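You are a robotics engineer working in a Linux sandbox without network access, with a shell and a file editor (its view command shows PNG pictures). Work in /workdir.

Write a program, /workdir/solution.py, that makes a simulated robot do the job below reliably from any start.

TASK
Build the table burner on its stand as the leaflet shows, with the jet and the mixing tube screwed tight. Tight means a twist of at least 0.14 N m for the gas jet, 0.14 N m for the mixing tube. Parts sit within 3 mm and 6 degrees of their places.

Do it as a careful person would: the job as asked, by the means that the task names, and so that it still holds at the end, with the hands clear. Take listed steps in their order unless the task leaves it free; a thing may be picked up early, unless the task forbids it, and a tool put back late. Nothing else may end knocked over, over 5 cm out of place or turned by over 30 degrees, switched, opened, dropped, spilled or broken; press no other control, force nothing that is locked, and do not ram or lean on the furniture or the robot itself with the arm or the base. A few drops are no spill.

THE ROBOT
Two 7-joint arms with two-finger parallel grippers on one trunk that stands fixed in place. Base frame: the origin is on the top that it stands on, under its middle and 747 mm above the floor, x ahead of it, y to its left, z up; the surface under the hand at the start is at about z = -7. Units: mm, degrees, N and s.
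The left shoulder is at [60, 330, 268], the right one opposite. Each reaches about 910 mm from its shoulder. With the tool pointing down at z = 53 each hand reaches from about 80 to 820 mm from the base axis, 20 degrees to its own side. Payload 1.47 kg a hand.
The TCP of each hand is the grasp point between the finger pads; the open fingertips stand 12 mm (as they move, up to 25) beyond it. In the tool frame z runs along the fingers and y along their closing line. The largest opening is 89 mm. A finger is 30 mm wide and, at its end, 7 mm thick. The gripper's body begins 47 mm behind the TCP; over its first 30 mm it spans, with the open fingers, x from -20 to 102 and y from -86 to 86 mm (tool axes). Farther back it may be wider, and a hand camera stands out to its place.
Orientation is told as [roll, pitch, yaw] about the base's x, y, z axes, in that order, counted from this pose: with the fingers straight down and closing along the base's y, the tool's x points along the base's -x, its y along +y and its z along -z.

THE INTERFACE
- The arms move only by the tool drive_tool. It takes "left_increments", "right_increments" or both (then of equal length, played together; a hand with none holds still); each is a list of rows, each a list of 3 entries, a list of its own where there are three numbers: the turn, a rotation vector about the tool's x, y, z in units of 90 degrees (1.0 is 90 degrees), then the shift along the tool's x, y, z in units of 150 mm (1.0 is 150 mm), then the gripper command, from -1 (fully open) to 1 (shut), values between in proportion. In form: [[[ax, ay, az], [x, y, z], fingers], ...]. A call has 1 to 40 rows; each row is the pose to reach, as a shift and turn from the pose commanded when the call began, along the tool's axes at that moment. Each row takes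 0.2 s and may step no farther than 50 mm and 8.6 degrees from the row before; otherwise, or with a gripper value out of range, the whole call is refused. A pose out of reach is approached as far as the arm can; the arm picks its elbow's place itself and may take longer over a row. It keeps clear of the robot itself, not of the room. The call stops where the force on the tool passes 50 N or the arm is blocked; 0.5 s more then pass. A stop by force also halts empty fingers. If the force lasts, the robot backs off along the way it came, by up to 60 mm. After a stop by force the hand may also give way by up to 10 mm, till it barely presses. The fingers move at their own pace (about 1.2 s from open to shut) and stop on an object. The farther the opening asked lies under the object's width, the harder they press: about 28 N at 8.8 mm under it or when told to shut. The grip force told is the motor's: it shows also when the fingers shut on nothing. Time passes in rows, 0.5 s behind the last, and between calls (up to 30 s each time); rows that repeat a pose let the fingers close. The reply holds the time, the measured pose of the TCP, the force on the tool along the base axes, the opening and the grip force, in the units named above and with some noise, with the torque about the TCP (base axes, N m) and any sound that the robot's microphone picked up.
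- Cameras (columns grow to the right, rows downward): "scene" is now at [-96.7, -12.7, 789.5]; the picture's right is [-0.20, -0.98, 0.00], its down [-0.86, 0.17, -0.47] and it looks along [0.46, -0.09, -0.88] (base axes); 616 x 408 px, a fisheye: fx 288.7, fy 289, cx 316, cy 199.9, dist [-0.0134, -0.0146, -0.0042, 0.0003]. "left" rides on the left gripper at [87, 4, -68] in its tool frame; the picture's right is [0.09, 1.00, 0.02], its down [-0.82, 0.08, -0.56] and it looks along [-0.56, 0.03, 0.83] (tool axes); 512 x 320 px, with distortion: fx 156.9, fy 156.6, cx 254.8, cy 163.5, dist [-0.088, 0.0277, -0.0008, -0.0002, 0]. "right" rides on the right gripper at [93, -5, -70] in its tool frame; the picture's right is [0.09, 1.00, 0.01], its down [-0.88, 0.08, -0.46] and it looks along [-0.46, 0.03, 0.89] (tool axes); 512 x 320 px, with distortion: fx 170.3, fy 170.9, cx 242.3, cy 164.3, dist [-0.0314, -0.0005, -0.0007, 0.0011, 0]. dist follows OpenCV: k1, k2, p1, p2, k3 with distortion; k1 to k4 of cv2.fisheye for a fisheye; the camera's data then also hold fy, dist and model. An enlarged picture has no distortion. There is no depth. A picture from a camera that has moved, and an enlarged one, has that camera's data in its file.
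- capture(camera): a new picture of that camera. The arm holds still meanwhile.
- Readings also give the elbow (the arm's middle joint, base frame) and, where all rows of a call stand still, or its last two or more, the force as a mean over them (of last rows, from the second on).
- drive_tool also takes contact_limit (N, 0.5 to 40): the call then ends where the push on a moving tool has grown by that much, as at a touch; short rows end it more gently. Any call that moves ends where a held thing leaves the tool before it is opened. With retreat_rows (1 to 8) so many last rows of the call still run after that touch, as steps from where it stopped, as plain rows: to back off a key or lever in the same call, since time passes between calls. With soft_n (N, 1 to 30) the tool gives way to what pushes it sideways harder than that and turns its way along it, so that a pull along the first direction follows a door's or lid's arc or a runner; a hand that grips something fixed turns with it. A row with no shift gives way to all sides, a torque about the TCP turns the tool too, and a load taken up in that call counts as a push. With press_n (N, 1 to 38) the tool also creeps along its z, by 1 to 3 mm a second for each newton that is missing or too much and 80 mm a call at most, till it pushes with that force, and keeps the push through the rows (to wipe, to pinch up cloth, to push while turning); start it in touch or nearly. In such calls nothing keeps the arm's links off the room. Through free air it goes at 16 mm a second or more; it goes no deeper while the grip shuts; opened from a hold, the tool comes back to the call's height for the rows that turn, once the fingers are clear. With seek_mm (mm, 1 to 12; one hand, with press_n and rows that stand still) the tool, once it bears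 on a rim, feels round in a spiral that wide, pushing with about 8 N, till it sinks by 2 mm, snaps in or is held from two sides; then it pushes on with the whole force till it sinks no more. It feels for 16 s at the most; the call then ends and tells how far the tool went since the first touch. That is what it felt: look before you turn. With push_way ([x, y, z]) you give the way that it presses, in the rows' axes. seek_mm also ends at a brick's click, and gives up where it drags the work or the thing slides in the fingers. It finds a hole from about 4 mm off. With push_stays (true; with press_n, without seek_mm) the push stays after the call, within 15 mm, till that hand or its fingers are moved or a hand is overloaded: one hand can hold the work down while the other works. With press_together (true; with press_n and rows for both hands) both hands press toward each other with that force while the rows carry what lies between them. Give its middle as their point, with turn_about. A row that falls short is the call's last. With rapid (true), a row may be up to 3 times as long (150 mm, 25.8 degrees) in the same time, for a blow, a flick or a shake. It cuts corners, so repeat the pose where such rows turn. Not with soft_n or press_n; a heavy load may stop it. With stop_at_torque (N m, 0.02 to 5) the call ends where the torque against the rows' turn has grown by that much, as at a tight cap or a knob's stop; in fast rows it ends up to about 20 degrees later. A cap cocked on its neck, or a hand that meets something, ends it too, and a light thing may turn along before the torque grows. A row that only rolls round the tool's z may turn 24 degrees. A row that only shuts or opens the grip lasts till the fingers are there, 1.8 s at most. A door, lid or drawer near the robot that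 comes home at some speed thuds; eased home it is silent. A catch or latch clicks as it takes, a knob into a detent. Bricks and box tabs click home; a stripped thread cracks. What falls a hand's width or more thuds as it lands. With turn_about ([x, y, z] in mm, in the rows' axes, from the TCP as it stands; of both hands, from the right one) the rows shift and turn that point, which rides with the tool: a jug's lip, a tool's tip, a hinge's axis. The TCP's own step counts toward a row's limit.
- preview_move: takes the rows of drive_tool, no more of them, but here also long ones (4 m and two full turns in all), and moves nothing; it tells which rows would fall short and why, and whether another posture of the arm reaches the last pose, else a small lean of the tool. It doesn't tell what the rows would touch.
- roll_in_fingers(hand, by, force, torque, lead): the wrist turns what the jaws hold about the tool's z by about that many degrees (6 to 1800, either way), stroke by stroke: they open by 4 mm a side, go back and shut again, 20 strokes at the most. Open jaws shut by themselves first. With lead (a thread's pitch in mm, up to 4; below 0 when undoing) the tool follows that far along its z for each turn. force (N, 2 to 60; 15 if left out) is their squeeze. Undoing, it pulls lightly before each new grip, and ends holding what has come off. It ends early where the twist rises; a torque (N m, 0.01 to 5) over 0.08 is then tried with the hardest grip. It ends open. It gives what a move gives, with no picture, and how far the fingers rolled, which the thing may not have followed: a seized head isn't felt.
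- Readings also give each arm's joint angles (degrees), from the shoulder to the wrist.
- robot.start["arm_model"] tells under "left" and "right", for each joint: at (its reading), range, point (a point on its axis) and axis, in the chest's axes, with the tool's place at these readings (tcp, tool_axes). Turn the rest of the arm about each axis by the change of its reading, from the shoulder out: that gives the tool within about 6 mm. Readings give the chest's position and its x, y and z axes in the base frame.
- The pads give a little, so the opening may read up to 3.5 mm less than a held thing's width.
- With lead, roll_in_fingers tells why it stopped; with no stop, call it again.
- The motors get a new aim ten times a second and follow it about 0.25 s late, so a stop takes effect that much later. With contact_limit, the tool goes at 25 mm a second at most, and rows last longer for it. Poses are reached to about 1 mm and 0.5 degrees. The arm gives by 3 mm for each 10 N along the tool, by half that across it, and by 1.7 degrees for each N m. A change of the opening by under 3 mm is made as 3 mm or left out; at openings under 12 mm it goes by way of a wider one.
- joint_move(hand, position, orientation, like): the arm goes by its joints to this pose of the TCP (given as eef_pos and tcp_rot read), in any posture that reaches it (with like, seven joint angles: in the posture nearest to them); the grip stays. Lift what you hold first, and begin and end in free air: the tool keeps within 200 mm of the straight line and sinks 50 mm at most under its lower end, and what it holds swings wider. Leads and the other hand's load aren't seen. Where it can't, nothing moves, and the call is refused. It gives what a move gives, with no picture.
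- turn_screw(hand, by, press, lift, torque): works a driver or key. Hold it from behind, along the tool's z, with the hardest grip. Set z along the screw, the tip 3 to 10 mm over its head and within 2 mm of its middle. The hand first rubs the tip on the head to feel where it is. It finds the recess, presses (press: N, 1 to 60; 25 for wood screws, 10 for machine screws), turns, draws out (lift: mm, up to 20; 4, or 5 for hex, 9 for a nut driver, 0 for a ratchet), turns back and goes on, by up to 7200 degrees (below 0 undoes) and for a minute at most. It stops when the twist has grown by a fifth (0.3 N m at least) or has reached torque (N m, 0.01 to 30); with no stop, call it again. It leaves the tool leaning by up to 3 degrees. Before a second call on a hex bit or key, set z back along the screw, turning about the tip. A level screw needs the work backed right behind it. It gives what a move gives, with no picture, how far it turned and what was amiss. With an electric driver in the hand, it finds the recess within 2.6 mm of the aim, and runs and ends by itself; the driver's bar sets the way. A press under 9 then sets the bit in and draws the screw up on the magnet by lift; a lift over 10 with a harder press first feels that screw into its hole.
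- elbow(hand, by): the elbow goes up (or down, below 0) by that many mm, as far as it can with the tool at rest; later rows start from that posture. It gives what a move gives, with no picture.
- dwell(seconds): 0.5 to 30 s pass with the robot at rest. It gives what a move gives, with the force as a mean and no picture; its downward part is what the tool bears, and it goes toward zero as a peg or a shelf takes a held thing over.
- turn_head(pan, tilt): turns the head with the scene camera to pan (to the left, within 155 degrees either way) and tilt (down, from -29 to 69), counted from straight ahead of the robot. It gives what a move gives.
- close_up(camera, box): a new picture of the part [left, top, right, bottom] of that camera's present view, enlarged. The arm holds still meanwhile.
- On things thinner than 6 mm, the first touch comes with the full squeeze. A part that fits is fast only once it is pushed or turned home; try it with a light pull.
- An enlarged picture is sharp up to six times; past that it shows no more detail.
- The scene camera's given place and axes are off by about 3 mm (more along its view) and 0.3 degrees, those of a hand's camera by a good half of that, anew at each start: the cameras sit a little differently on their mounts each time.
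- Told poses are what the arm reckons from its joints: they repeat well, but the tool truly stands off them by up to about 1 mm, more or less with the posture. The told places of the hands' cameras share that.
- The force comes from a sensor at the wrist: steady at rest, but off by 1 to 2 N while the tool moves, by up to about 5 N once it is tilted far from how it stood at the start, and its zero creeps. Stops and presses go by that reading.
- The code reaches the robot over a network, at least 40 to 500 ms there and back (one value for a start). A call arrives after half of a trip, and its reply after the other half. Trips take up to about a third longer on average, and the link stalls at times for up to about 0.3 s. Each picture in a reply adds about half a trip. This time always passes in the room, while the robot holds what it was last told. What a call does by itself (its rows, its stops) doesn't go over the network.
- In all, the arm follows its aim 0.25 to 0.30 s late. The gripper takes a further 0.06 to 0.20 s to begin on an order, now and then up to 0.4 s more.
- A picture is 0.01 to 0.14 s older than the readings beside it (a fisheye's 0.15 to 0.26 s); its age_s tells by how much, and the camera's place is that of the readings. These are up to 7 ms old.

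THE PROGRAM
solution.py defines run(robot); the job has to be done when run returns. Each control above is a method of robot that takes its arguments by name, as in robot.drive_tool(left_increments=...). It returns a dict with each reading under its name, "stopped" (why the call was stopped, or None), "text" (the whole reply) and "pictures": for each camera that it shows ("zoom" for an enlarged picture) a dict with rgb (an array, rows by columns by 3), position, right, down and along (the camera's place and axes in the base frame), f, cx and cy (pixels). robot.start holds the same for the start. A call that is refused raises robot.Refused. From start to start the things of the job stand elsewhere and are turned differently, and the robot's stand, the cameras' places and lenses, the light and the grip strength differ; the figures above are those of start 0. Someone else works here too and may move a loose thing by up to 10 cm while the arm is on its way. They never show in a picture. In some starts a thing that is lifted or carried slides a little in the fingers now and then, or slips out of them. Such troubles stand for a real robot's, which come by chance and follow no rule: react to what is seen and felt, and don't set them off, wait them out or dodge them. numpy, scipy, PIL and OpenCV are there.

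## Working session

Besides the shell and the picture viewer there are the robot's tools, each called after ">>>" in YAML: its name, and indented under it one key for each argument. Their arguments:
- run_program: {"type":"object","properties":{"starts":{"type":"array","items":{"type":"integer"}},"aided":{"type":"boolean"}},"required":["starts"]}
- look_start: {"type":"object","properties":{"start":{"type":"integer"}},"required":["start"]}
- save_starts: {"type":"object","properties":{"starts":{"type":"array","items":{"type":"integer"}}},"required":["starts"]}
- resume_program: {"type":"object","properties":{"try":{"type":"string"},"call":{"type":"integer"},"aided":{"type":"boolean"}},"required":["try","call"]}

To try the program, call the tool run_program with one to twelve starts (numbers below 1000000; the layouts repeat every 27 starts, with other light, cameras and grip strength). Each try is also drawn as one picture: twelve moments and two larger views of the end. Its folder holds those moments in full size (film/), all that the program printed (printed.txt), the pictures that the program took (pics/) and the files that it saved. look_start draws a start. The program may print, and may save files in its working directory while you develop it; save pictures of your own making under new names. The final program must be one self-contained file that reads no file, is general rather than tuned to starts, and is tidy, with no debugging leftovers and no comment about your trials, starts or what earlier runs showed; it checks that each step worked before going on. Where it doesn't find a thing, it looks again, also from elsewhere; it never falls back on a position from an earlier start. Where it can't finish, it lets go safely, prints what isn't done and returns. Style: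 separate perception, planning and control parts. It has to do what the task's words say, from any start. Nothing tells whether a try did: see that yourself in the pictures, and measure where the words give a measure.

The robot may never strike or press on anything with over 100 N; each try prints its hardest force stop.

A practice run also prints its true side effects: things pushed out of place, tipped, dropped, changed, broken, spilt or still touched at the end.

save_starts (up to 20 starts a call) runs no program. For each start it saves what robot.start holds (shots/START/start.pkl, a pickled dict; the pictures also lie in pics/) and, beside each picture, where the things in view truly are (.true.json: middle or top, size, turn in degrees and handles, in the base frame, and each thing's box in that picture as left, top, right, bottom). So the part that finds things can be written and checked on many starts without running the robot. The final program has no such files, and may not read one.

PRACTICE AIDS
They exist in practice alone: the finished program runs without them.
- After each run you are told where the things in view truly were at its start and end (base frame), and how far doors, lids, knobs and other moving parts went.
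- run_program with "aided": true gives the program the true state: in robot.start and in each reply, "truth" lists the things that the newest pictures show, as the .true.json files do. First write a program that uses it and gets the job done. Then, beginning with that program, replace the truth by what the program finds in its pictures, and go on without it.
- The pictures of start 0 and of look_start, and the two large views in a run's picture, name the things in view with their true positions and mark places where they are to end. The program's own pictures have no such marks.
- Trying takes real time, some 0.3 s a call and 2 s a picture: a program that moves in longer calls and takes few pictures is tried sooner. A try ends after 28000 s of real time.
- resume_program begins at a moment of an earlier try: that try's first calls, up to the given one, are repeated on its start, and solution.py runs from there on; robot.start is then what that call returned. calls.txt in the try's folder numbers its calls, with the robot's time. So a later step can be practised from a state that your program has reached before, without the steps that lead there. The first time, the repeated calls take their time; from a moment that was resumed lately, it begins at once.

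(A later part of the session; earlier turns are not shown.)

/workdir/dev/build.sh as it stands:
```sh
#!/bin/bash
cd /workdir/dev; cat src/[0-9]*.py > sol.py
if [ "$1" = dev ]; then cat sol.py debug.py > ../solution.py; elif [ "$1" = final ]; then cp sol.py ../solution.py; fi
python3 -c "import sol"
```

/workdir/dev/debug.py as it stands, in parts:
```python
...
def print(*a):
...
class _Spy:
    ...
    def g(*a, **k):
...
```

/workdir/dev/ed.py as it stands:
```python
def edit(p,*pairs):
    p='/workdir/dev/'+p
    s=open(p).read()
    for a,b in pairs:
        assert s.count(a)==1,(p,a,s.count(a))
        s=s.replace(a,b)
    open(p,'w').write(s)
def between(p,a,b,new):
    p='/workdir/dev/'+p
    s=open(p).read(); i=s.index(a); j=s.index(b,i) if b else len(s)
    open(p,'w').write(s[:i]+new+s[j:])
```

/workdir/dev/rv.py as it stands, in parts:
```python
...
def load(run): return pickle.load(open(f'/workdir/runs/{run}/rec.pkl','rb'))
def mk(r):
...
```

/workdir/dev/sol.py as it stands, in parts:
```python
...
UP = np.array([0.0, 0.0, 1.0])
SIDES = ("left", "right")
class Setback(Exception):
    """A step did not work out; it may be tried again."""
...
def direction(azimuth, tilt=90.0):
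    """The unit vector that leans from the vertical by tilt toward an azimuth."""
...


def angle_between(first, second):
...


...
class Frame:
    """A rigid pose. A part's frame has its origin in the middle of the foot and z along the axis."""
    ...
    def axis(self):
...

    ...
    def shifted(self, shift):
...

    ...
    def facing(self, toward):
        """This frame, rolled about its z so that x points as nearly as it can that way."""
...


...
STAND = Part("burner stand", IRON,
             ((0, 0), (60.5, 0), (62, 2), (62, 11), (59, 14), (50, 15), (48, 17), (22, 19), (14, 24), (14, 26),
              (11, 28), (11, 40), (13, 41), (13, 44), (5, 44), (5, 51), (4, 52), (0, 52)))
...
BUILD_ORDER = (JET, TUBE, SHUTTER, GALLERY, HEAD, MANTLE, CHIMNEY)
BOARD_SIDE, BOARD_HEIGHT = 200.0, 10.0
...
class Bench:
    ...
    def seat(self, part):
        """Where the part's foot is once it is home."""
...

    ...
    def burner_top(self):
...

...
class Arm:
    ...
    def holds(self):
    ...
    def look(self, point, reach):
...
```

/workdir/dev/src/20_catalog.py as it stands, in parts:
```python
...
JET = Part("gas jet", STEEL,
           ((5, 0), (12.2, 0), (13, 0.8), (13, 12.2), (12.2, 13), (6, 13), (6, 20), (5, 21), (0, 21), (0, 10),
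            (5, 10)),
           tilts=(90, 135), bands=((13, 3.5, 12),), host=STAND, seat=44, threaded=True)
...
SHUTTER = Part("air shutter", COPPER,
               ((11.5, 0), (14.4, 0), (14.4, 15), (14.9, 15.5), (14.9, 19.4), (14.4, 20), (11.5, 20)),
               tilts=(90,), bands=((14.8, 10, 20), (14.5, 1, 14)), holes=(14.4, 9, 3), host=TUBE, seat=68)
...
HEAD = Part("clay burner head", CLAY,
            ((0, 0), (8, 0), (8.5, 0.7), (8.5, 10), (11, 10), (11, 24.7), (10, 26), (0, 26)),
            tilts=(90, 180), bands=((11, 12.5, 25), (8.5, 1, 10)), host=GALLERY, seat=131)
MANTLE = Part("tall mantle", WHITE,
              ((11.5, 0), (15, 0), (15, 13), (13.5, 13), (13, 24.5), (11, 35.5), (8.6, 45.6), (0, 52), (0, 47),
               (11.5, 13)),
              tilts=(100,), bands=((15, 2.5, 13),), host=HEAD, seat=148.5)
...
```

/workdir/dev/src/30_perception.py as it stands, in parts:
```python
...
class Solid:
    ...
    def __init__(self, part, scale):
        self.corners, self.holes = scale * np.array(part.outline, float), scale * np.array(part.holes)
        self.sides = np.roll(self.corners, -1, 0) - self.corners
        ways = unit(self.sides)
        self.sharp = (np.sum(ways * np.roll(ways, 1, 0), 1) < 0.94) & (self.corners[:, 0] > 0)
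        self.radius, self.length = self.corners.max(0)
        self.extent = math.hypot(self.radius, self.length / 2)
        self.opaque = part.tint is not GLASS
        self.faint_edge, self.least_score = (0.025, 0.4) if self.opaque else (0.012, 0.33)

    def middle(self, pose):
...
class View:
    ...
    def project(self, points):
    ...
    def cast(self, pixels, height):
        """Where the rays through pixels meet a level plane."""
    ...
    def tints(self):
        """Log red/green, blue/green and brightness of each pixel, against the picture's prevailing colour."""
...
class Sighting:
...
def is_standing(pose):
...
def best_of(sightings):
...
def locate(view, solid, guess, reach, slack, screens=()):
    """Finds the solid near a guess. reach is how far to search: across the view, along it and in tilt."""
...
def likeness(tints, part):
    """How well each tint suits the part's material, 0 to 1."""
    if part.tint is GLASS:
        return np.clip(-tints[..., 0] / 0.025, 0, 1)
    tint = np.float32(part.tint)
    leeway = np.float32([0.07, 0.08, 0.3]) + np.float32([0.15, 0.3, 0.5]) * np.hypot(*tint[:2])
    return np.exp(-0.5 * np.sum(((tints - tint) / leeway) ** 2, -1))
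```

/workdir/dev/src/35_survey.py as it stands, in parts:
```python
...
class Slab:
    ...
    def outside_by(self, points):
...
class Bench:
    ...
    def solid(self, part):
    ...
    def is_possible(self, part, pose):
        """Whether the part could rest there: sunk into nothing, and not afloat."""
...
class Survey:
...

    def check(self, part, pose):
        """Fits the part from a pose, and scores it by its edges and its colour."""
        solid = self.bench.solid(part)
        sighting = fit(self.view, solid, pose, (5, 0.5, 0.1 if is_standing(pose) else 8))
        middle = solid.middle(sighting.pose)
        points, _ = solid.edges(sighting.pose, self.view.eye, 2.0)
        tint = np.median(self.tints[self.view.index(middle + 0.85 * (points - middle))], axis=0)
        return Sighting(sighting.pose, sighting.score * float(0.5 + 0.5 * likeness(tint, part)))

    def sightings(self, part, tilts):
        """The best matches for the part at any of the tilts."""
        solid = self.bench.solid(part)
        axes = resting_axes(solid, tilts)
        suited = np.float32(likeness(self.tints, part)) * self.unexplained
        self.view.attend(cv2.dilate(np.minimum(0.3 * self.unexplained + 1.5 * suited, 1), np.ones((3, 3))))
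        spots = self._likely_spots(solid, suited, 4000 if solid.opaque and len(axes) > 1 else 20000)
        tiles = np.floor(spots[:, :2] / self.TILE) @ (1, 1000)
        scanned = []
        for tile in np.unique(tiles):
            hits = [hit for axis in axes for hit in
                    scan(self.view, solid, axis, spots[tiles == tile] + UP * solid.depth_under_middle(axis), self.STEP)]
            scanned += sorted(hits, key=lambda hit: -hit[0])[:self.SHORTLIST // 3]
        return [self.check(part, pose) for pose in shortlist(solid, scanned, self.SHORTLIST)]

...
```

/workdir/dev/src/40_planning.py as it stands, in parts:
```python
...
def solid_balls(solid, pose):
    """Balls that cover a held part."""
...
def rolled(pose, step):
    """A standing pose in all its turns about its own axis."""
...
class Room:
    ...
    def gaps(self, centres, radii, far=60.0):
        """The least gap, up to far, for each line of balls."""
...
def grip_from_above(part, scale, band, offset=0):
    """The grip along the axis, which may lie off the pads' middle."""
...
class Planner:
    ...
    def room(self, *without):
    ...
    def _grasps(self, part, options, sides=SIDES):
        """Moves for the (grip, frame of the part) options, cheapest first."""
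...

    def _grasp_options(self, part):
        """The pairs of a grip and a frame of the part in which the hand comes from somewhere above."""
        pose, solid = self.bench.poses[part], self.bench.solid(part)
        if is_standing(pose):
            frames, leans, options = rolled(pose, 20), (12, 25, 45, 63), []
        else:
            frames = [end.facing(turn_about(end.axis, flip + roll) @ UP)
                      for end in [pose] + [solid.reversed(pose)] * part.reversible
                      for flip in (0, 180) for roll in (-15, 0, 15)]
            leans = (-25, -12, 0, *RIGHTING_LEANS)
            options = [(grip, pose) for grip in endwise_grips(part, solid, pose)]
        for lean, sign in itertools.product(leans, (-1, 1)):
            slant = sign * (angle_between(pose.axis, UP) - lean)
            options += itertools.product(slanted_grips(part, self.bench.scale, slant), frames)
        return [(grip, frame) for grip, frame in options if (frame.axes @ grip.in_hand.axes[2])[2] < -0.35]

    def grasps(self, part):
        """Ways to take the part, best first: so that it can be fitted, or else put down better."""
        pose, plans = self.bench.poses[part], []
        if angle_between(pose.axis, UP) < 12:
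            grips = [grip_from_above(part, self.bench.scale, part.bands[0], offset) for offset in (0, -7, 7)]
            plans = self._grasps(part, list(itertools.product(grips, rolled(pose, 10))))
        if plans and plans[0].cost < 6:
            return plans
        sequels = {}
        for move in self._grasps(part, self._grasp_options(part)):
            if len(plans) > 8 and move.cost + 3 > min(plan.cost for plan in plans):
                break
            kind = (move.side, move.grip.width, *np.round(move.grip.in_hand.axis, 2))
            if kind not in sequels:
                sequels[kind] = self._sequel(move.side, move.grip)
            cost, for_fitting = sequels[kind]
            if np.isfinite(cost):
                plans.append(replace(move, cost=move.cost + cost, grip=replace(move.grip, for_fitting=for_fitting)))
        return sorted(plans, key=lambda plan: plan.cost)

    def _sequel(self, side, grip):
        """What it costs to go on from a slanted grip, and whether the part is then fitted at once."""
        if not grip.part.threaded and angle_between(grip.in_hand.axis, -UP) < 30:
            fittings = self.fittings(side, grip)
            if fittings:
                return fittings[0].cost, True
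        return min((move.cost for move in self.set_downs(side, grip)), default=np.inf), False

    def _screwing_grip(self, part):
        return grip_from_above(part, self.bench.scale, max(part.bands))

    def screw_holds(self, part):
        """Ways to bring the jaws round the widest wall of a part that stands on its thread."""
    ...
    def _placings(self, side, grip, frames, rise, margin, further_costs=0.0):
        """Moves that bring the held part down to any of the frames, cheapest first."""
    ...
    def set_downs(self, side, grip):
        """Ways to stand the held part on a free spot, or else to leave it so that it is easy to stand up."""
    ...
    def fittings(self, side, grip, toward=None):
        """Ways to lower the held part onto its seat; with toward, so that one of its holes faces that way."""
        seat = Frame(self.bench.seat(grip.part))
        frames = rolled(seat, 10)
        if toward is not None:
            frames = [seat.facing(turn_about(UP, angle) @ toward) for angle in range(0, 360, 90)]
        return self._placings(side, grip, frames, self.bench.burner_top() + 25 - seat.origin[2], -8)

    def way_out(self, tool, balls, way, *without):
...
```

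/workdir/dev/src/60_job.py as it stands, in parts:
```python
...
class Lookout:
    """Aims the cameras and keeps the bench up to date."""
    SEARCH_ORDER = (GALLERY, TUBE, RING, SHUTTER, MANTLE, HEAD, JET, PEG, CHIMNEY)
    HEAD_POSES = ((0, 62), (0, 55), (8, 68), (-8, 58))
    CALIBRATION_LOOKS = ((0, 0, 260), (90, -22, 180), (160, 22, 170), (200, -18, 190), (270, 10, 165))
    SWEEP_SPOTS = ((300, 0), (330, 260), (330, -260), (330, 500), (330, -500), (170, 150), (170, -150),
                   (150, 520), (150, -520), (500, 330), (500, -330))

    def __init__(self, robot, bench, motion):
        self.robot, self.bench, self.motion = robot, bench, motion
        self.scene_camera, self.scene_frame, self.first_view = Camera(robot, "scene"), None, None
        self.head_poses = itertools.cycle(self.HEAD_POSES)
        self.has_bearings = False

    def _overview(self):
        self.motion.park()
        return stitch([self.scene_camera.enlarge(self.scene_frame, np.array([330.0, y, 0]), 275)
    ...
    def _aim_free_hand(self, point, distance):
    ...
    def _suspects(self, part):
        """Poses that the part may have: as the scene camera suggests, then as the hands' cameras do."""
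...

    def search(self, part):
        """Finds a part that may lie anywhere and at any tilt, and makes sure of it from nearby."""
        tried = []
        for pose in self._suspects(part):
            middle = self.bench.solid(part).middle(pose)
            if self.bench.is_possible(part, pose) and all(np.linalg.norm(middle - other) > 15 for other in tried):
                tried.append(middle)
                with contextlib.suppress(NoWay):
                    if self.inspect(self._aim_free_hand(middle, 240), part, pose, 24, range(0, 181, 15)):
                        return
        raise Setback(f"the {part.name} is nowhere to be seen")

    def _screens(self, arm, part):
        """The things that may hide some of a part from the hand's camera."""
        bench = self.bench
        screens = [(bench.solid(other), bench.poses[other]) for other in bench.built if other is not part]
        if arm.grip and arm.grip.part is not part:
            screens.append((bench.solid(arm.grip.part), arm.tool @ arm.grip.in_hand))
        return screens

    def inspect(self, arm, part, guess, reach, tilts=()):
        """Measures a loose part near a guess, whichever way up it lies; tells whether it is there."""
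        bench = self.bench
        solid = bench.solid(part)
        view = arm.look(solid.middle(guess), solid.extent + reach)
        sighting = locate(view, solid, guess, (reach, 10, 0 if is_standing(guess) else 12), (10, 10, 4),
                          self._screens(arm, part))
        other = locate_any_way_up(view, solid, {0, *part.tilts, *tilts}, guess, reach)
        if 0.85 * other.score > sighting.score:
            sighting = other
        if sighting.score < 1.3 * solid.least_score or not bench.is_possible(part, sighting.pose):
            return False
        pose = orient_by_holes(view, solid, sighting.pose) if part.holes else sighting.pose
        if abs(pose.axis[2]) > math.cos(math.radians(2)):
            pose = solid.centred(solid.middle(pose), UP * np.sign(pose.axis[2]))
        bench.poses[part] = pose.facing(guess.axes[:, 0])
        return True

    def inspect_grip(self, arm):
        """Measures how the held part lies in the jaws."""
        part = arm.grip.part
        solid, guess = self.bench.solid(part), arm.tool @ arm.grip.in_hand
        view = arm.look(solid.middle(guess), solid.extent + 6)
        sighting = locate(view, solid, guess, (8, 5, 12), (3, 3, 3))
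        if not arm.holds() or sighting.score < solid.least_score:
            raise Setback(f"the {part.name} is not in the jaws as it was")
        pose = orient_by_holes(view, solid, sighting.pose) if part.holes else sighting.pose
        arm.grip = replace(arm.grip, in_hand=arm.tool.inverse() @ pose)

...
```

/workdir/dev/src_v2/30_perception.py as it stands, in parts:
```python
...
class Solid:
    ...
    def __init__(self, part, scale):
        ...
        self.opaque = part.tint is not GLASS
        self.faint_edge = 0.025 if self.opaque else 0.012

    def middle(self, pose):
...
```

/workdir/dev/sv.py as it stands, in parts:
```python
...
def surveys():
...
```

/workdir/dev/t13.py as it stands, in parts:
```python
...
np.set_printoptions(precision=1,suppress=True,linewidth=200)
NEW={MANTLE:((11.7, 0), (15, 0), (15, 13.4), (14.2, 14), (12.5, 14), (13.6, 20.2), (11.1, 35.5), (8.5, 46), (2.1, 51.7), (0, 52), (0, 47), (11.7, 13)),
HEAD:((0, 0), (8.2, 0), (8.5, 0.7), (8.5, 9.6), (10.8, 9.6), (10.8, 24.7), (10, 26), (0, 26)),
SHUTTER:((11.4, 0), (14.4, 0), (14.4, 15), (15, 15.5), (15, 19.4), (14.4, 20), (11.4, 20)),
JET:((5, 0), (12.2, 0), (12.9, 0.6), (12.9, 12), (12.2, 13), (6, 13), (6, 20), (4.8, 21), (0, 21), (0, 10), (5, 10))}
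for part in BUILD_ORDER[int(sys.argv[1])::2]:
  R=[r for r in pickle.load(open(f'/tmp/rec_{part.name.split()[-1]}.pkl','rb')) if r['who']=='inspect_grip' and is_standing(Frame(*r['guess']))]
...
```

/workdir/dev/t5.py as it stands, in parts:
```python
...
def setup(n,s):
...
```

```bash
cd /workdir/dev; export OMP_NUM_THREADS=1 OPENBLAS_NUM_THREADS=1
python3 - <<'EOF'
from ed import *
edit('src/20_catalog.py',
('''           ((5, 0), (12.2, 0), (13, 0.8), (13, 12.2), (12.2, 13), (6, 13), (6, 20), (5, 21), (0, 21), (0, 10),
            (5, 10)),''','''           ((5, 0), (12.2, 0), (12.9, 0.6), (12.9, 12), (12.2, 13), (6, 13), (6, 20), (4.8, 21), (0, 21), (0, 10),
            (5, 10)),'''),
("((11.5, 0), (14.4, 0), (14.4, 15), (14.9, 15.5), (14.9, 19.4), (14.4, 20), (11.5, 20))","((11.4, 0), (14.4, 0), (14.4, 15), (15, 15.5), (15, 19.4), (14.4, 20), (11.4, 20))"),
("((0, 0), (8, 0), (8.5, 0.7), (8.5, 10), (11, 10), (11, 24.7), (10, 26), (0, 26))","((0, 0), (8.2, 0), (8.5, 0.7), (8.5, 9.6), (10.8, 9.6), (10.8, 24.7), (10, 26), (0, 26))"),
('''              ((11.5, 0), (15, 0), (15, 13), (13.5, 13), (13, 24.5), (11, 35.5), (8.6, 45.6), (0, 52), (0, 47),
               (11.5, 13)),''','''              ((11.7, 0), (15, 0), (15, 13.4), (14.2, 14), (12.5, 14), (13.6, 20.2), (11.1, 35.5), (8.5, 46),
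               (2.1, 51.7), (0, 52), (0, 47), (11.7, 13)),'''))
edit('src/30_perception.py',
("        self.faint_edge, self.least_score = (0.025, 0.4) if self.opaque else (0.012, 0.33)\n","        self.faint_edge = 0.025 if self.opaque else 0.01\n"))
edit('src/35_survey.py',
("        return np.clip(-tints[..., 0] / 0.025, 0, 1)\n","        return np.clip(-tints[..., 0] / 0.025, 0, 1) * np.clip((0.22 - tints[..., 1]) / 0.1, 0, 1)\n"),
('''        """Fits the part from a pose, and scores it by its edges and its colour."""''','''        """Fits the part from a pose, at that pose's height, and scores it by its edges and its colour."""'''),
('''        return Sighting(sighting.pose, sighting.score * float(0.5 + 0.5 * likeness(tint, part)))
''','''        level = self.view.cast(self.view.project(middle[None]), solid.middle(pose)[2])[0]
        return Sighting(sighting.pose.shifted(level - middle), sighting.score * float(0.5 + 0.5 * likeness(tint, part)))
'''),
("4000 if solid.opaque and len(axes) > 1 else 20000","4000 if len(axes) > 1 else 20000"))
EOF
grep -n least_score src/*; ./build.sh; python3 t3.py 0 > o0.txt & python3 t3.py 1 > o1.txt; wait; grep -v "^  true\|^  false" o0.txt o1.txt | cut -c1-220; grep -A2 "^glass\|^tall" o0.txt o1.txt
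```

```text
src/60_job.py:61:                    if sighting.score > solid.least_score:
src/60_job.py:150:        if sighting.score < 1.3 * solid.least_score or not bench.is_possible(part, sighting.pose):
src/60_job.py:164:        if not arm.holds() or sighting.score < solid.least_score:
src/60_job.py:175:        if sighting.score < solid.least_score or not bench.is_possible(part, sighting.pose):
src/60_job.py:186:        if sighting.score < solid.least_score or abs(sighting.pose.origin[2] - guess.origin[2]) > 3:
src/60_job.py:197:        if stand.score < solid.least_score:
o0.txt:burner stand [0.73 0.  ]
o0.txt:pierced gallery [0.55 1.79]
o0.txt:mixing tube [0.45 4.22]
o0.txt:board ring [0.34 0.  ]
o0.txt:air shutter [0.4  0.84]
o0.txt:tall mantle [0.4  1.56]
o0.txt:clay burner head [0.36 1.2 ]
o0.txt:gas jet [0.38 1.73]
o0.txt:board peg [0.31 0.  ]
o0.txt:glass chimney [0.41 5.56]
o1.txt:    gas jet [53.    0.59  0.61  0.4   1.84] [321.9  209.38  19.28] [ 0.74  0.39 -0.54] gt [324.26 210.62   3.04] [-0. -0.  1.]
o1.txt:burner stand [0.75 0.  ]
o1.txt:pierced gallery [0.56 1.73]
o1.txt:mixing tube [0.46 4.35]
o1.txt:board ring [0.34 0.  ]
o1.txt:air shutter [0.39 0.86]
o1.txt:tall mantle [0.41 1.53]
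o1.txt:clay burner head [0.37 1.19]
o1.txt:gas jet [0.38 1.68]
o1.txt:board peg [0.31 0.  ]
o1.txt:glass chimney [0.41 5.75]
o0.txt:tall mantle [0.4  1.56]
o0.txt-  true  [0.78 0.72 0.74 0.67 0.73 0.68 0.8  0.75 0.69 0.67 0.73]
o0.txt-  false [0.4  0.48 0.46 0.37 0.47 0.44 0.49 0.35 0.41 0.45 0.33]
--
o0.txt:glass chimney [0.41 5.56]
o0.txt-  true  [0.81 0.74 0.86 0.77 0.82 0.86 0.5  0.75 0.74 0.77 0.8 ]
o0.txt-  false [0.45 0.5  0.47 0.36 0.45 0.33 0.31 0.37 0.36 0.39 0.45]
--
o1.txt:tall mantle [0.41 1.53]
o1.txt-  true  [0.74 0.7  0.72 0.75 0.76 0.71 0.64 0.69 0.72 0.71 0.63]
o1.txt-  false [0.49 0.46 0.38 0.48 0.52 0.44 0.39 0.39 0.32 0.29 0.41]
--
o1.txt:glass chimney [0.41 5.75]
o1.txt-  true  [0.79 0.73 0.58 0.75 0.53 0.79 0.52 0.5  0.82 0.78 0.84]
o1.txt-  false [0.37 0.39 0.37 0.48 0.28 0.37 0.38 0.27 0.38 0.64 0.36]Traceback (most recent call last):
  File "<stdin>", line 13, in <module>
  File "/workdir/dev/ed.py", line 5, in edit
    assert s.count(a)==1,(p,a,s.count(a))
           ^^^^^^^^^^^^^
AssertionError: ('/workdir/dev/src/35_survey.py', '        return np.clip(-tints[..., 0] / 0.025, 0, 1)\n', 0)
```

```bash
cd /workdir/dev; export OMP_NUM_THREADS=1 OPENBLAS_NUM_THREADS=1
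python3 - <<'EOF'
from ed import *
edit('src/30_perception.py',
("        return np.clip(-tints[..., 0] / 0.025, 0, 1)\n","        return np.clip(-tints[..., 0] / 0.025, 0, 1) * np.clip((0.22 - tints[..., 1]) / 0.1, 0, 1)\n"))
edit('src/35_survey.py',
('''        """Fits the part from a pose, and scores it by its edges and its colour."""''','''        """Fits the part from a pose, at that pose's height, and scores it by its edges and its colour."""'''),
('''        return Sighting(sighting.pose, sighting.score * float(0.5 + 0.5 * likeness(tint, part)))
''','''        level = self.view.cast(self.view.project(middle[None]), solid.middle(pose)[2])[0]
        return Sighting(sighting.pose.shifted(level - middle), sighting.score * float(0.5 + 0.5 * likeness(tint, part)))
'''),
("4000 if solid.opaque and len(axes) > 1 else 20000","4000 if len(axes) > 1 else 20000"))
EOF
./build.sh; python3 t3.py 0 > o0.txt & python3 t3.py 1 > o1.txt; wait; grep "^    " o0.txt o1.txt | cut -c1-220; grep -h -A2 "^glass\|^mixing\|^pierced" o0.txt o1.txt
```

```text
o0.txt:    mixing tube [11.    0.42  0.39  0.51  4.44] [373.84 467.89  23.25] [-0.03 -1.    0.05] gt [380.86 475.22  12.09] [-0.02 -1.    0.02]
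o1.txt:    pierced gallery [53.    0.    0.53  0.54  1.58] [509.21 285.39  -8.  ] [-0. -0.  1.] gt [499.4  280.71   5.13] [-0.  0.  1.]
o1.txt:    gas jet [53.    0.59  0.61  0.39  1.69] [321.88 209.37  19.31] [ 0.74  0.39 -0.54] gt [324.26 210.62   3.04] [-0. -0.  1.]
pierced gallery [0.57 1.87]
  true  [0.72 0.56 0.68 0.61 0.7  0.64 0.51 0.7  0.58 0.7  0.74]
  false [0.5  0.39 0.43 0.38 0.41 0.38 0.43 0.49 0.41 0.45 0.43]
mixing tube [0.47 4.36]
  true  [0.62 0.46 0.47 0.58 0.47 0.42 0.48 0.61 0.71 0.63 0.48]
  false [0.21 0.27 0.28 0.31 0.29 0.39 0.35 0.41 0.27 0.24 0.33]
--
glass chimney [0.42 1.77]
  true  [0.81 0.74 0.86 0.77 0.82 0.86 0.5  0.75 0.74 0.77 0.8 ]
  false [0.31 0.53 0.47 0.36 0.43 0.42 0.31 0.32 0.33 0.39 0.35]
--
pierced gallery [0.57 1.75]
  true  [0.59 0.71 0.63 0.53 0.64 0.42 0.66 0.64 0.53 0.6  0.  ]
  false [0.4  0.5  0.45 0.37 0.48 0.27 0.42 0.46 0.35 0.45 0.53]
mixing tube [0.47 4.39]
  true  [0.64 0.5  0.57 0.47 0.52 0.39 0.54 0.54 0.51 0.56 0.52]
  false [0.22 0.34 0.33 0.24 0.22 0.35 0.26 0.25 0.31 0.31 0.2 ]
--
glass chimney [0.41 1.7 ]
  true  [0.79 0.73 0.58 0.75 0.53 0.79 0.52 0.5  0.82 0.78 0.84]
  false [0.37 0.39 0.24 0.48 0.28 0.37 0.39 0.36 0.38 0.55 0.29]
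```

```bash
cd /workdir/dev; export OMP_NUM_THREADS=1 OPENBLAS_NUM_THREADS=1
python3 - <<'EOF'
from ed import *
edit('src/35_survey.py',
('''    def check(self, part, pose):
        """Fits the part from a pose, at that pose's height, and scores it by its edges and its colour."""''','''    def _grounded(self, solid, pose):
        """Slides a standing pose along the line of sight until it rests on a board, or else on the table."""
        bench, middle = self.bench, solid.middle(pose)
        on_board, on_table = (self.view.cast(self.view.project(middle[None]), bench.table + rise + solid.length / 2)[0]
                              for rise in (BOARD_HEIGHT * bench.scale, 0))
        borne = any(board.outside_by(on_board) < solid.radius / 2 for board in bench.boards)
        return pose.shifted((on_board if borne else on_table) - middle)

    def check(self, part, pose):
        """Fits the part from a pose, and scores it by its edges and its colour."""'''),
('''        level = self.view.cast(self.view.project(middle[None]), solid.middle(pose)[2])[0]
        return Sighting(sighting.pose.shifted(level - middle), sighting.score * float(0.5 + 0.5 * likeness(tint, part)))
''','''        return Sighting(self._grounded(solid, sighting.pose) if is_standing(pose) else sighting.pose,
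                        sighting.score * float(0.5 + 0.5 * likeness(tint, part)))
'''))
edit('src/60_job.py',
('''                   (150, 520), (150, -520), (500, 330), (500, -330))
''','''                   (150, 520), (150, -520), (500, 330), (500, -330))
    FAIR, GOOD, SURE = 0.4, 0.52, 0.6       # scores of a hand camera's sightings
'''),
("if sighting.score > solid.least_score:","if sighting.score > self.FAIR:"),
("if not arm.holds() or sighting.score < solid.least_score:","if not arm.holds() or sighting.score < self.FAIR:"),
("if sighting.score < solid.least_score or not","if sighting.score < self.FAIR or not"),
("if sighting.score < solid.least_score or abs","if sighting.score < self.FAIR or abs"),
("if stand.score < solid.least_score:","if stand.score < self.FAIR:"),
('''whichever way up it lies; tells whether it is there."""''','''whichever way up it lies; returns the score, 0 if it is not there."""'''),
('''        if sighting.score < 1.3 * solid.least_score or not bench.is_possible(part, sighting.pose):
            return False
''','''        if sighting.score < self.GOOD or not bench.is_possible(part, sighting.pose):
            return 0.0
'''),
('''        bench.poses[part] = pose.facing(guess.axes[:, 0])
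        return True
''','''        bench.poses[part] = pose.facing(guess.axes[:, 0])
        return sighting.score
'''),
('''        view = arm.look(solid.middle(guess), solid.extent + 6)
        sighting = locate(view, solid, guess, (8, 5, 12), (3, 3, 3))
''','''        view = arm.look(solid.middle(guess), solid.extent + 6)
        sighting = best_of(locate(view, solid, guess.shifted(-sag * UP), (8, 5, 12), (3, 3, 3))
                           for sag in range(0, round(solid.length / 3), 10))
'''))
between('src/60_job.py','    def search(self, part):','    def _screens','''    def search(self, part):
        """Finds a part that may lie anywhere and at any tilt, and makes sure of it from nearby."""
        bench, tried, sightings = self.bench, [], []
        for pose in self._suspects(part):
            middle = bench.solid(part).middle(pose)
            if not bench.is_possible(part, pose) or any(np.linalg.norm(middle - other) < 15 for other in tried):
                continue
            tried.append(middle)
            with contextlib.suppress(NoWay):
                score = self.inspect(self._aim_free_hand(middle, 240), part, pose, 24, range(0, 181, 15))
                if score:
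                    sightings.append(Sighting(bench.poses[part], score))
                if score > self.SURE:
                    break
        if not sightings:
            raise Setback(f"the {part.name} is nowhere to be seen")
        bench.poses[part] = best_of(sightings).pose

''')
EOF
./build.sh; python3 t3.py 0 > o0.txt & python3 t3.py 1 > o1.txt; wait; grep "^    " o0.txt o1.txt | cut -c1-220; awk 'length>120{print FILENAME": "FNR}' src/*.py
python3 - <<'EOF'
from rv import *
np.set_printoptions(precision=1,suppress=True)
R=load('019_start76')
for i in (71,72):
    r=R[i];v,s,scr=mk(r);g=Frame(*r['guess'])
    for sag in range(0,round(s.length/3),10):
        f=locate(v,s,g.shifted(-sag*UP),(8,5,12),(3,3,3));print(i,sag,round(f.score,2),s.middle(f.pose),round(angle_between(f.pose.axis,UP),1))
EOF
```

```text
o1.txt:    gas jet [53.    0.59  0.61  0.38  1.69] [321.9  209.38  19.28] [ 0.74  0.39 -0.54] gt [324.26 210.62   3.04] [-0. -0.  1.]
71 0 0.29 [248.   -5.6 296.9] 5.8
71 10 0.7 [237.3  -6.  276. ] 0.7
71 20 0.7 [237.2  -6.  276. ] 0.7
71 30 0.7 [237.2  -6.  276. ] 0.7
72 0 0.35 [357.  104.3  93.8] 4.7
72 10 0.53 [359.3 105.8  82. ] 0.2
72 20 0.71 [359.4 105.9  80.2] 0.9
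72 30 0.66 [359.  105.6  80. ] 0.3
```

```bash
cd /workdir/dev; export OMP_NUM_THREADS=1 OPENBLAS_NUM_THREADS=1
python3 - <<'EOF'
from ed import *
edit('src/40_planning.py',
('''        return self._placings(side, grip, frames, self.bench.burner_top() + 25 - seat.origin[2], -8)
''','''        headroom = 20 + self.bench.solid(grip.part).length / 4
        return self._placings(side, grip, frames, self.bench.burner_top() + headroom - seat.origin[2], -8)
'''))
EOF
./build.sh
cat > t8.py <<'EOF'
# reachability at the stand for displaced stands and scales
from t5 import *
rng=np.random.default_rng(int(sys.argv[1]))
for n,s in itertools.islice(surveys(),int(sys.argv[1]),None,2):
    b,P,q=setup(n,s);P0=dict(b.poses)
    for trial in range(5):
        b.poses=dict(P0);b.built=[];b.scale=rng.uniform(.93,1.08)
        if trial:
            for _ in range(200):
                pose=P0[STAND].shifted(direction(rng.uniform(0,360))*rng.uniform(40,100))
                if P.room(STAND).gaps(solid_balls(b.solid(STAND),pose.shifted(3*UP))[None,:,:3],0)[0]>0: b.poses[STAND]=pose;break
        worst=[]
        for part in BUILD_ORDER:
            g=grip_from_above(part,b.scale,part.bands[0])
            c=[min([m.cost for m in P.fittings(sd,g)],default=99) for sd in SIDES]
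            if part.threaded:
                b.poses[part]=Frame(b.seat(part)+4.5*UP);h=min([m.cost for m in P.screw_holds(part)],default=99)
                if h>9: worst.append(f'{part.name} screw {h:.0f}')
            if max(c)>9: worst.append(f'{part.name[-5:]} {c[0]:.0f}/{c[1]:.0f}')
            b.poses[part]=Frame(b.seat(part));b.built.append(part)
        if worst: print(n,trial,b.poses[STAND].origin,*worst,flush=True)
EOF
python3 t8.py 0 > o0.txt & python3 t8.py 1 > o1.txt; wait; cat o0.txt o1.txt
```

```text
45 2 [244. 190.  -7.] utter 99/2
```

```bash
cd /workdir/dev; export OMP_NUM_THREADS=1 OPENBLAS_NUM_THREADS=1
python3 - <<'EOF'
from ed import *
edit('src/40_planning.py',
('''    def _grasp_options(self, part):
        """The pairs of a grip and a frame of the part in which the hand comes from somewhere above."""
''','''    def _straight_options(self, part):
        """The pairs of a grip and a frame of the part in which the hand comes down along the part's axis."""
        pose = self.bench.poses[part]
        grips = [grip_from_above(part, self.bench.scale, part.bands[0], offset) for offset in (0, -7, 7)]
        return list(itertools.product(grips, rolled(pose, 10))) if angle_between(pose.axis, UP) < 12 else []

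    def _slanted_options(self, part):
        """The other pairs of a grip and a frame of the part in which the hand comes from somewhere above."""
'''))
between('src/40_planning.py','    def grasps(self, part):','    def _screwing_grip','''    def grasps(self, part):
        """Ways to take the part, best first: so that it can be fitted, or else put down better."""
        plans = self._plans(part, self._straight_options(part))
        if not any(plan.cost < 8 for plan in plans):
            plans += self._plans(part, self._slanted_options(part))
        return sorted(plans, key=lambda plan: plan.cost)

    def _plans(self, part, options):
        """The better grasps among the options, with the cost of what follows them added."""
        plans, sequels = [], {}
        for move in self._grasps(part, options):
            if len(plans) > 8 and move.cost + 1 > min(plan.cost for plan in plans) and not move.grip.for_fitting:
                break
            kind = (move.side, move.grip.width, *np.round(move.grip.in_hand.axis, 2))
            if kind not in sequels:
                sequels[kind] = self._sequel(move.side, move.grip)
            cost, for_fitting = sequels[kind]
            if np.isfinite(cost):
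                plans.append(replace(move, cost=move.cost + cost, grip=replace(move.grip, for_fitting=for_fitting)))
        return plans

    def _sequel(self, side, grip):
        """What it costs to go on from a grip, and whether the part is then fitted at once."""
        if angle_between(grip.in_hand.axis, -UP) < (5 if grip.part.threaded else 30):
            fittings = self.fittings(side, grip)
            if fittings:
                return fittings[0].cost, True
        return min((move.cost for move in self.set_downs(side, grip)), default=np.inf), False

''')
edit('src/40_planning.py',("move.cost + 1 > min","move.cost + 3 > min"))
EOF
./build.sh; python3 t5.py 0 > o0.txt & python3 t5.py 1 > o1.txt; wait; cat o0.txt o1.txt | cut -c1-150
```

```text
0 ng tube r cost 9.2 fit 0 w 17 slant 43 tilt 55 camup 0.8 route X sd 2.7 0 t 6.2
0 er head l cost 7.6 fit 1 w 23 slant 0 tilt 0 camup 0.0 route 2 sd 2.2 0 t 0.2
0 r4.2/2.1 sh3.7 r3.6/2.3 r2.6/1.1 l4.3/1.6 r2.3/1.2
3 gas jet r cost 5.8 fit 1 w 26 slant 0 tilt 0 camup 0.0 route 2 sd 2.2 0 t 0.2
3 ng tube l cost 8.3 fit 0 w 16 slant 70 tilt 32 camup -0.5 route 1 sd 3.1 0 t 10.7
3 er head r cost 5.6 fit 1 w 22 slant 0 tilt 0 camup 0.0 route 1 sd 2.2 0 t 0.2
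3  mantle r cost 7.0 fit 1 w 30 slant 12 tilt 12 camup -0.2 route 1 sd 1.6 0 t 1.3
3 r3.4/2.2 l3.0/1.3 r2.3/1.2
5 ng tube l cost 8.3 fit 0 w 23 slant 31 tilt 55 camup 0.8 route 2 sd 2.5 0 t 6.6
5 shutter r cost 6.0 fit 1 w 31 slant 0 tilt 0 camup 0.0 route 2 sd 2.3 0 t 0.2
5  mantle l cost 7.1 fit 1 w 31 slant 12 tilt 12 camup -0.2 route 2 sd 1.7 0 t 1.5
7 ng tube l cost 11.0 fit 0 w 23 slant 35 tilt 64 camup 0.9 route 1 sd 2.7 0 t 7.5
7 shutter r cost 6.1 fit 1 w 30 slant 25 tilt 25 camup 0.4 route 2 sd 2.5 0 t 4.5
9 ng tube r cost 13.4 fit 0 w 22 slant 113 tilt 12 camup -0.2 route 2 sd 9.9 98 t 12.1
11 ng tube r cost 7.8 fit 0 w 23 slant 35 tilt 55 camup 0.8 route 2 sd 2.6 0 t 7.1
11 gallery l cost 6.7 fit 1 w 62 slant 0 tilt 0 camup 0.0 route 3 sd 1.1 0 t 0.2
42 ng tube l cost 12.9 fit 0 w 22 slant 35 tilt 64 camup 0.9 route 1 sd 2.8 0 t 9.2
42 shutter r cost 6.9 fit 1 w 29 slant 0 tilt 0 camup 0.0 route 1 sd 2.3 0 t 0.3
42  mantle r cost 7.8 fit 1 w 30 slant 0 tilt 0 camup 0.0 route 1 sd 1.7 0 t 0.2
45 ng tube l cost 13.7 fit 0 w 23 slant 98 tilt 0 camup 0.0 route 1 sd 10.6 98 t 8.4
47 ng tube l cost 10.5 fit 0 w 16 slant 43 tilt 55 camup 0.8 route 2 sd 2.6 0 t 5.0
50 ng tube l cost 12.2 fit 0 w 17 slant 84 tilt 25 camup -0.4 route 1 sd 4.0 0 t 8.2
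50 er head l cost 6.2 fit 1 w 23 slant 0 tilt 0 camup 0.0 route 2 sd 2.3 0 t 0.2
52 ng tube l cost 16.6 fit 0 w 21 slant 98 tilt 15 camup -0.0 route 1 sd 11.4 98 t 5.7
52 er head l cost 7.2 fit 1 w 21 slant 0 tilt 0 camup 0.0 route 3 sd 2.3 0 t 0.2
1 ng tube l cost 7.0 fit 0 w 17 slant 77 tilt 25 camup -0.4 route 1 sd 3.4 0 t 6.9
1  mantle r cost 7.0 fit 1 w 31 slant 0 tilt 0 camup 0.0 route 1 sd 1.7 0 t 0.2
1 r3.9/2.2 sh3.7 r3.9/2.3 l4.2/1.3 r4.1/2.2 r2.2/1.2
4 ng tube r cost 6.4 fit 0 w 16 slant 67 tilt 12 camup -0.2 route 2 sd 3.3 0 t 5.3
4 er head l cost 8.1 fit 1 w 21 slant 0 tilt 0 camup 0.0 route 3 sd 2.3 0 t 3.5
6 ng tube r cost 12.1 fit 0 w 16 slant 46 tilt 64 camup 0.9 route 1 sd 2.2 0 t 14.0
6  mantle l cost 5.7 fit 1 w 30 slant 0 tilt 0 camup 0.0 route 2 sd 1.7 0 t 0.2
6 chimney l cost 5.5 fit 0 w 50 slant 35 tilt 55 camup 0.8 route 2 sd 2.2 0 t 7.4
8 ng tube l cost 13.3 fit 0 w 15 slant 98 tilt 0 camup 0.0 route 1 sd 10.1 98 t 7.6
10 ng tube l cost 8.7 fit 0 w 23 slant 73 tilt 25 camup -0.4 route 1 sd 3.9 0 t 7.1
10 chimney l cost 5.6 fit 1 w 52 slant 27 tilt 63 camup 0.9 route 2 sd 1.2 0 t 7.2
13 ng tube l cost 15.7 fit 0 w 21 slant 98 tilt 15 camup 0.0 route 1 sd 10.2 98 t 5.2
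13 er head l cost 14.1 fit 0 w 21 slant 65 tilt 25 camup -0.4 route 2 sd 8.0 0 t 7.1
43 ng tube r cost 7.9 fit 0 w 15 slant 87 tilt 0 camup -0.0 route 2 sd 4.0 0 t 5.7
43 chimney l cost 5.7 fit 0 w 47 slant 78 tilt 12 camup -0.2 route 2 sd 3.3 0 t 4.9
46 ng tube r cost 8.8 fit 0 w 15 slant 43 tilt 55 camup 0.8 route 2 sd 2.5 0 t 7.8
46 chimney l cost 7.5 fit 0 w 46 slant 71 tilt 24 camup 0.3 route 1 sd 2.7 0 t 8.3
49 ng tube l cost 13.2 fit 0 w 24 slant 73 tilt 25 camup -0.4 route 1 sd 3.8 0 t 9.9
49 er head l cost 5.7 fit 1 w 24 slant 0 tilt 0 camup 0.0 route 2 sd 2.2 0 t 0.2
51 ng tube l cost 9.3 fit 0 w 16 slant 43 tilt 55 camup 0.8 route 2 sd 2.9 0 t 8.5
53 ng tube r cost 11.8 fit 0 w 16 slant 86 tilt 12 camup -0.2 route 2 sd 7.3 0 t 10.7
53  mantle r cost 6.3 fit 1 w 31 slant 0 tilt 0 camup 0.0 route 1 sd 1.7 0 t 0.2
```

```bash
cd /workdir/dev; ./build.sh dev
```

```text
(no output)
```

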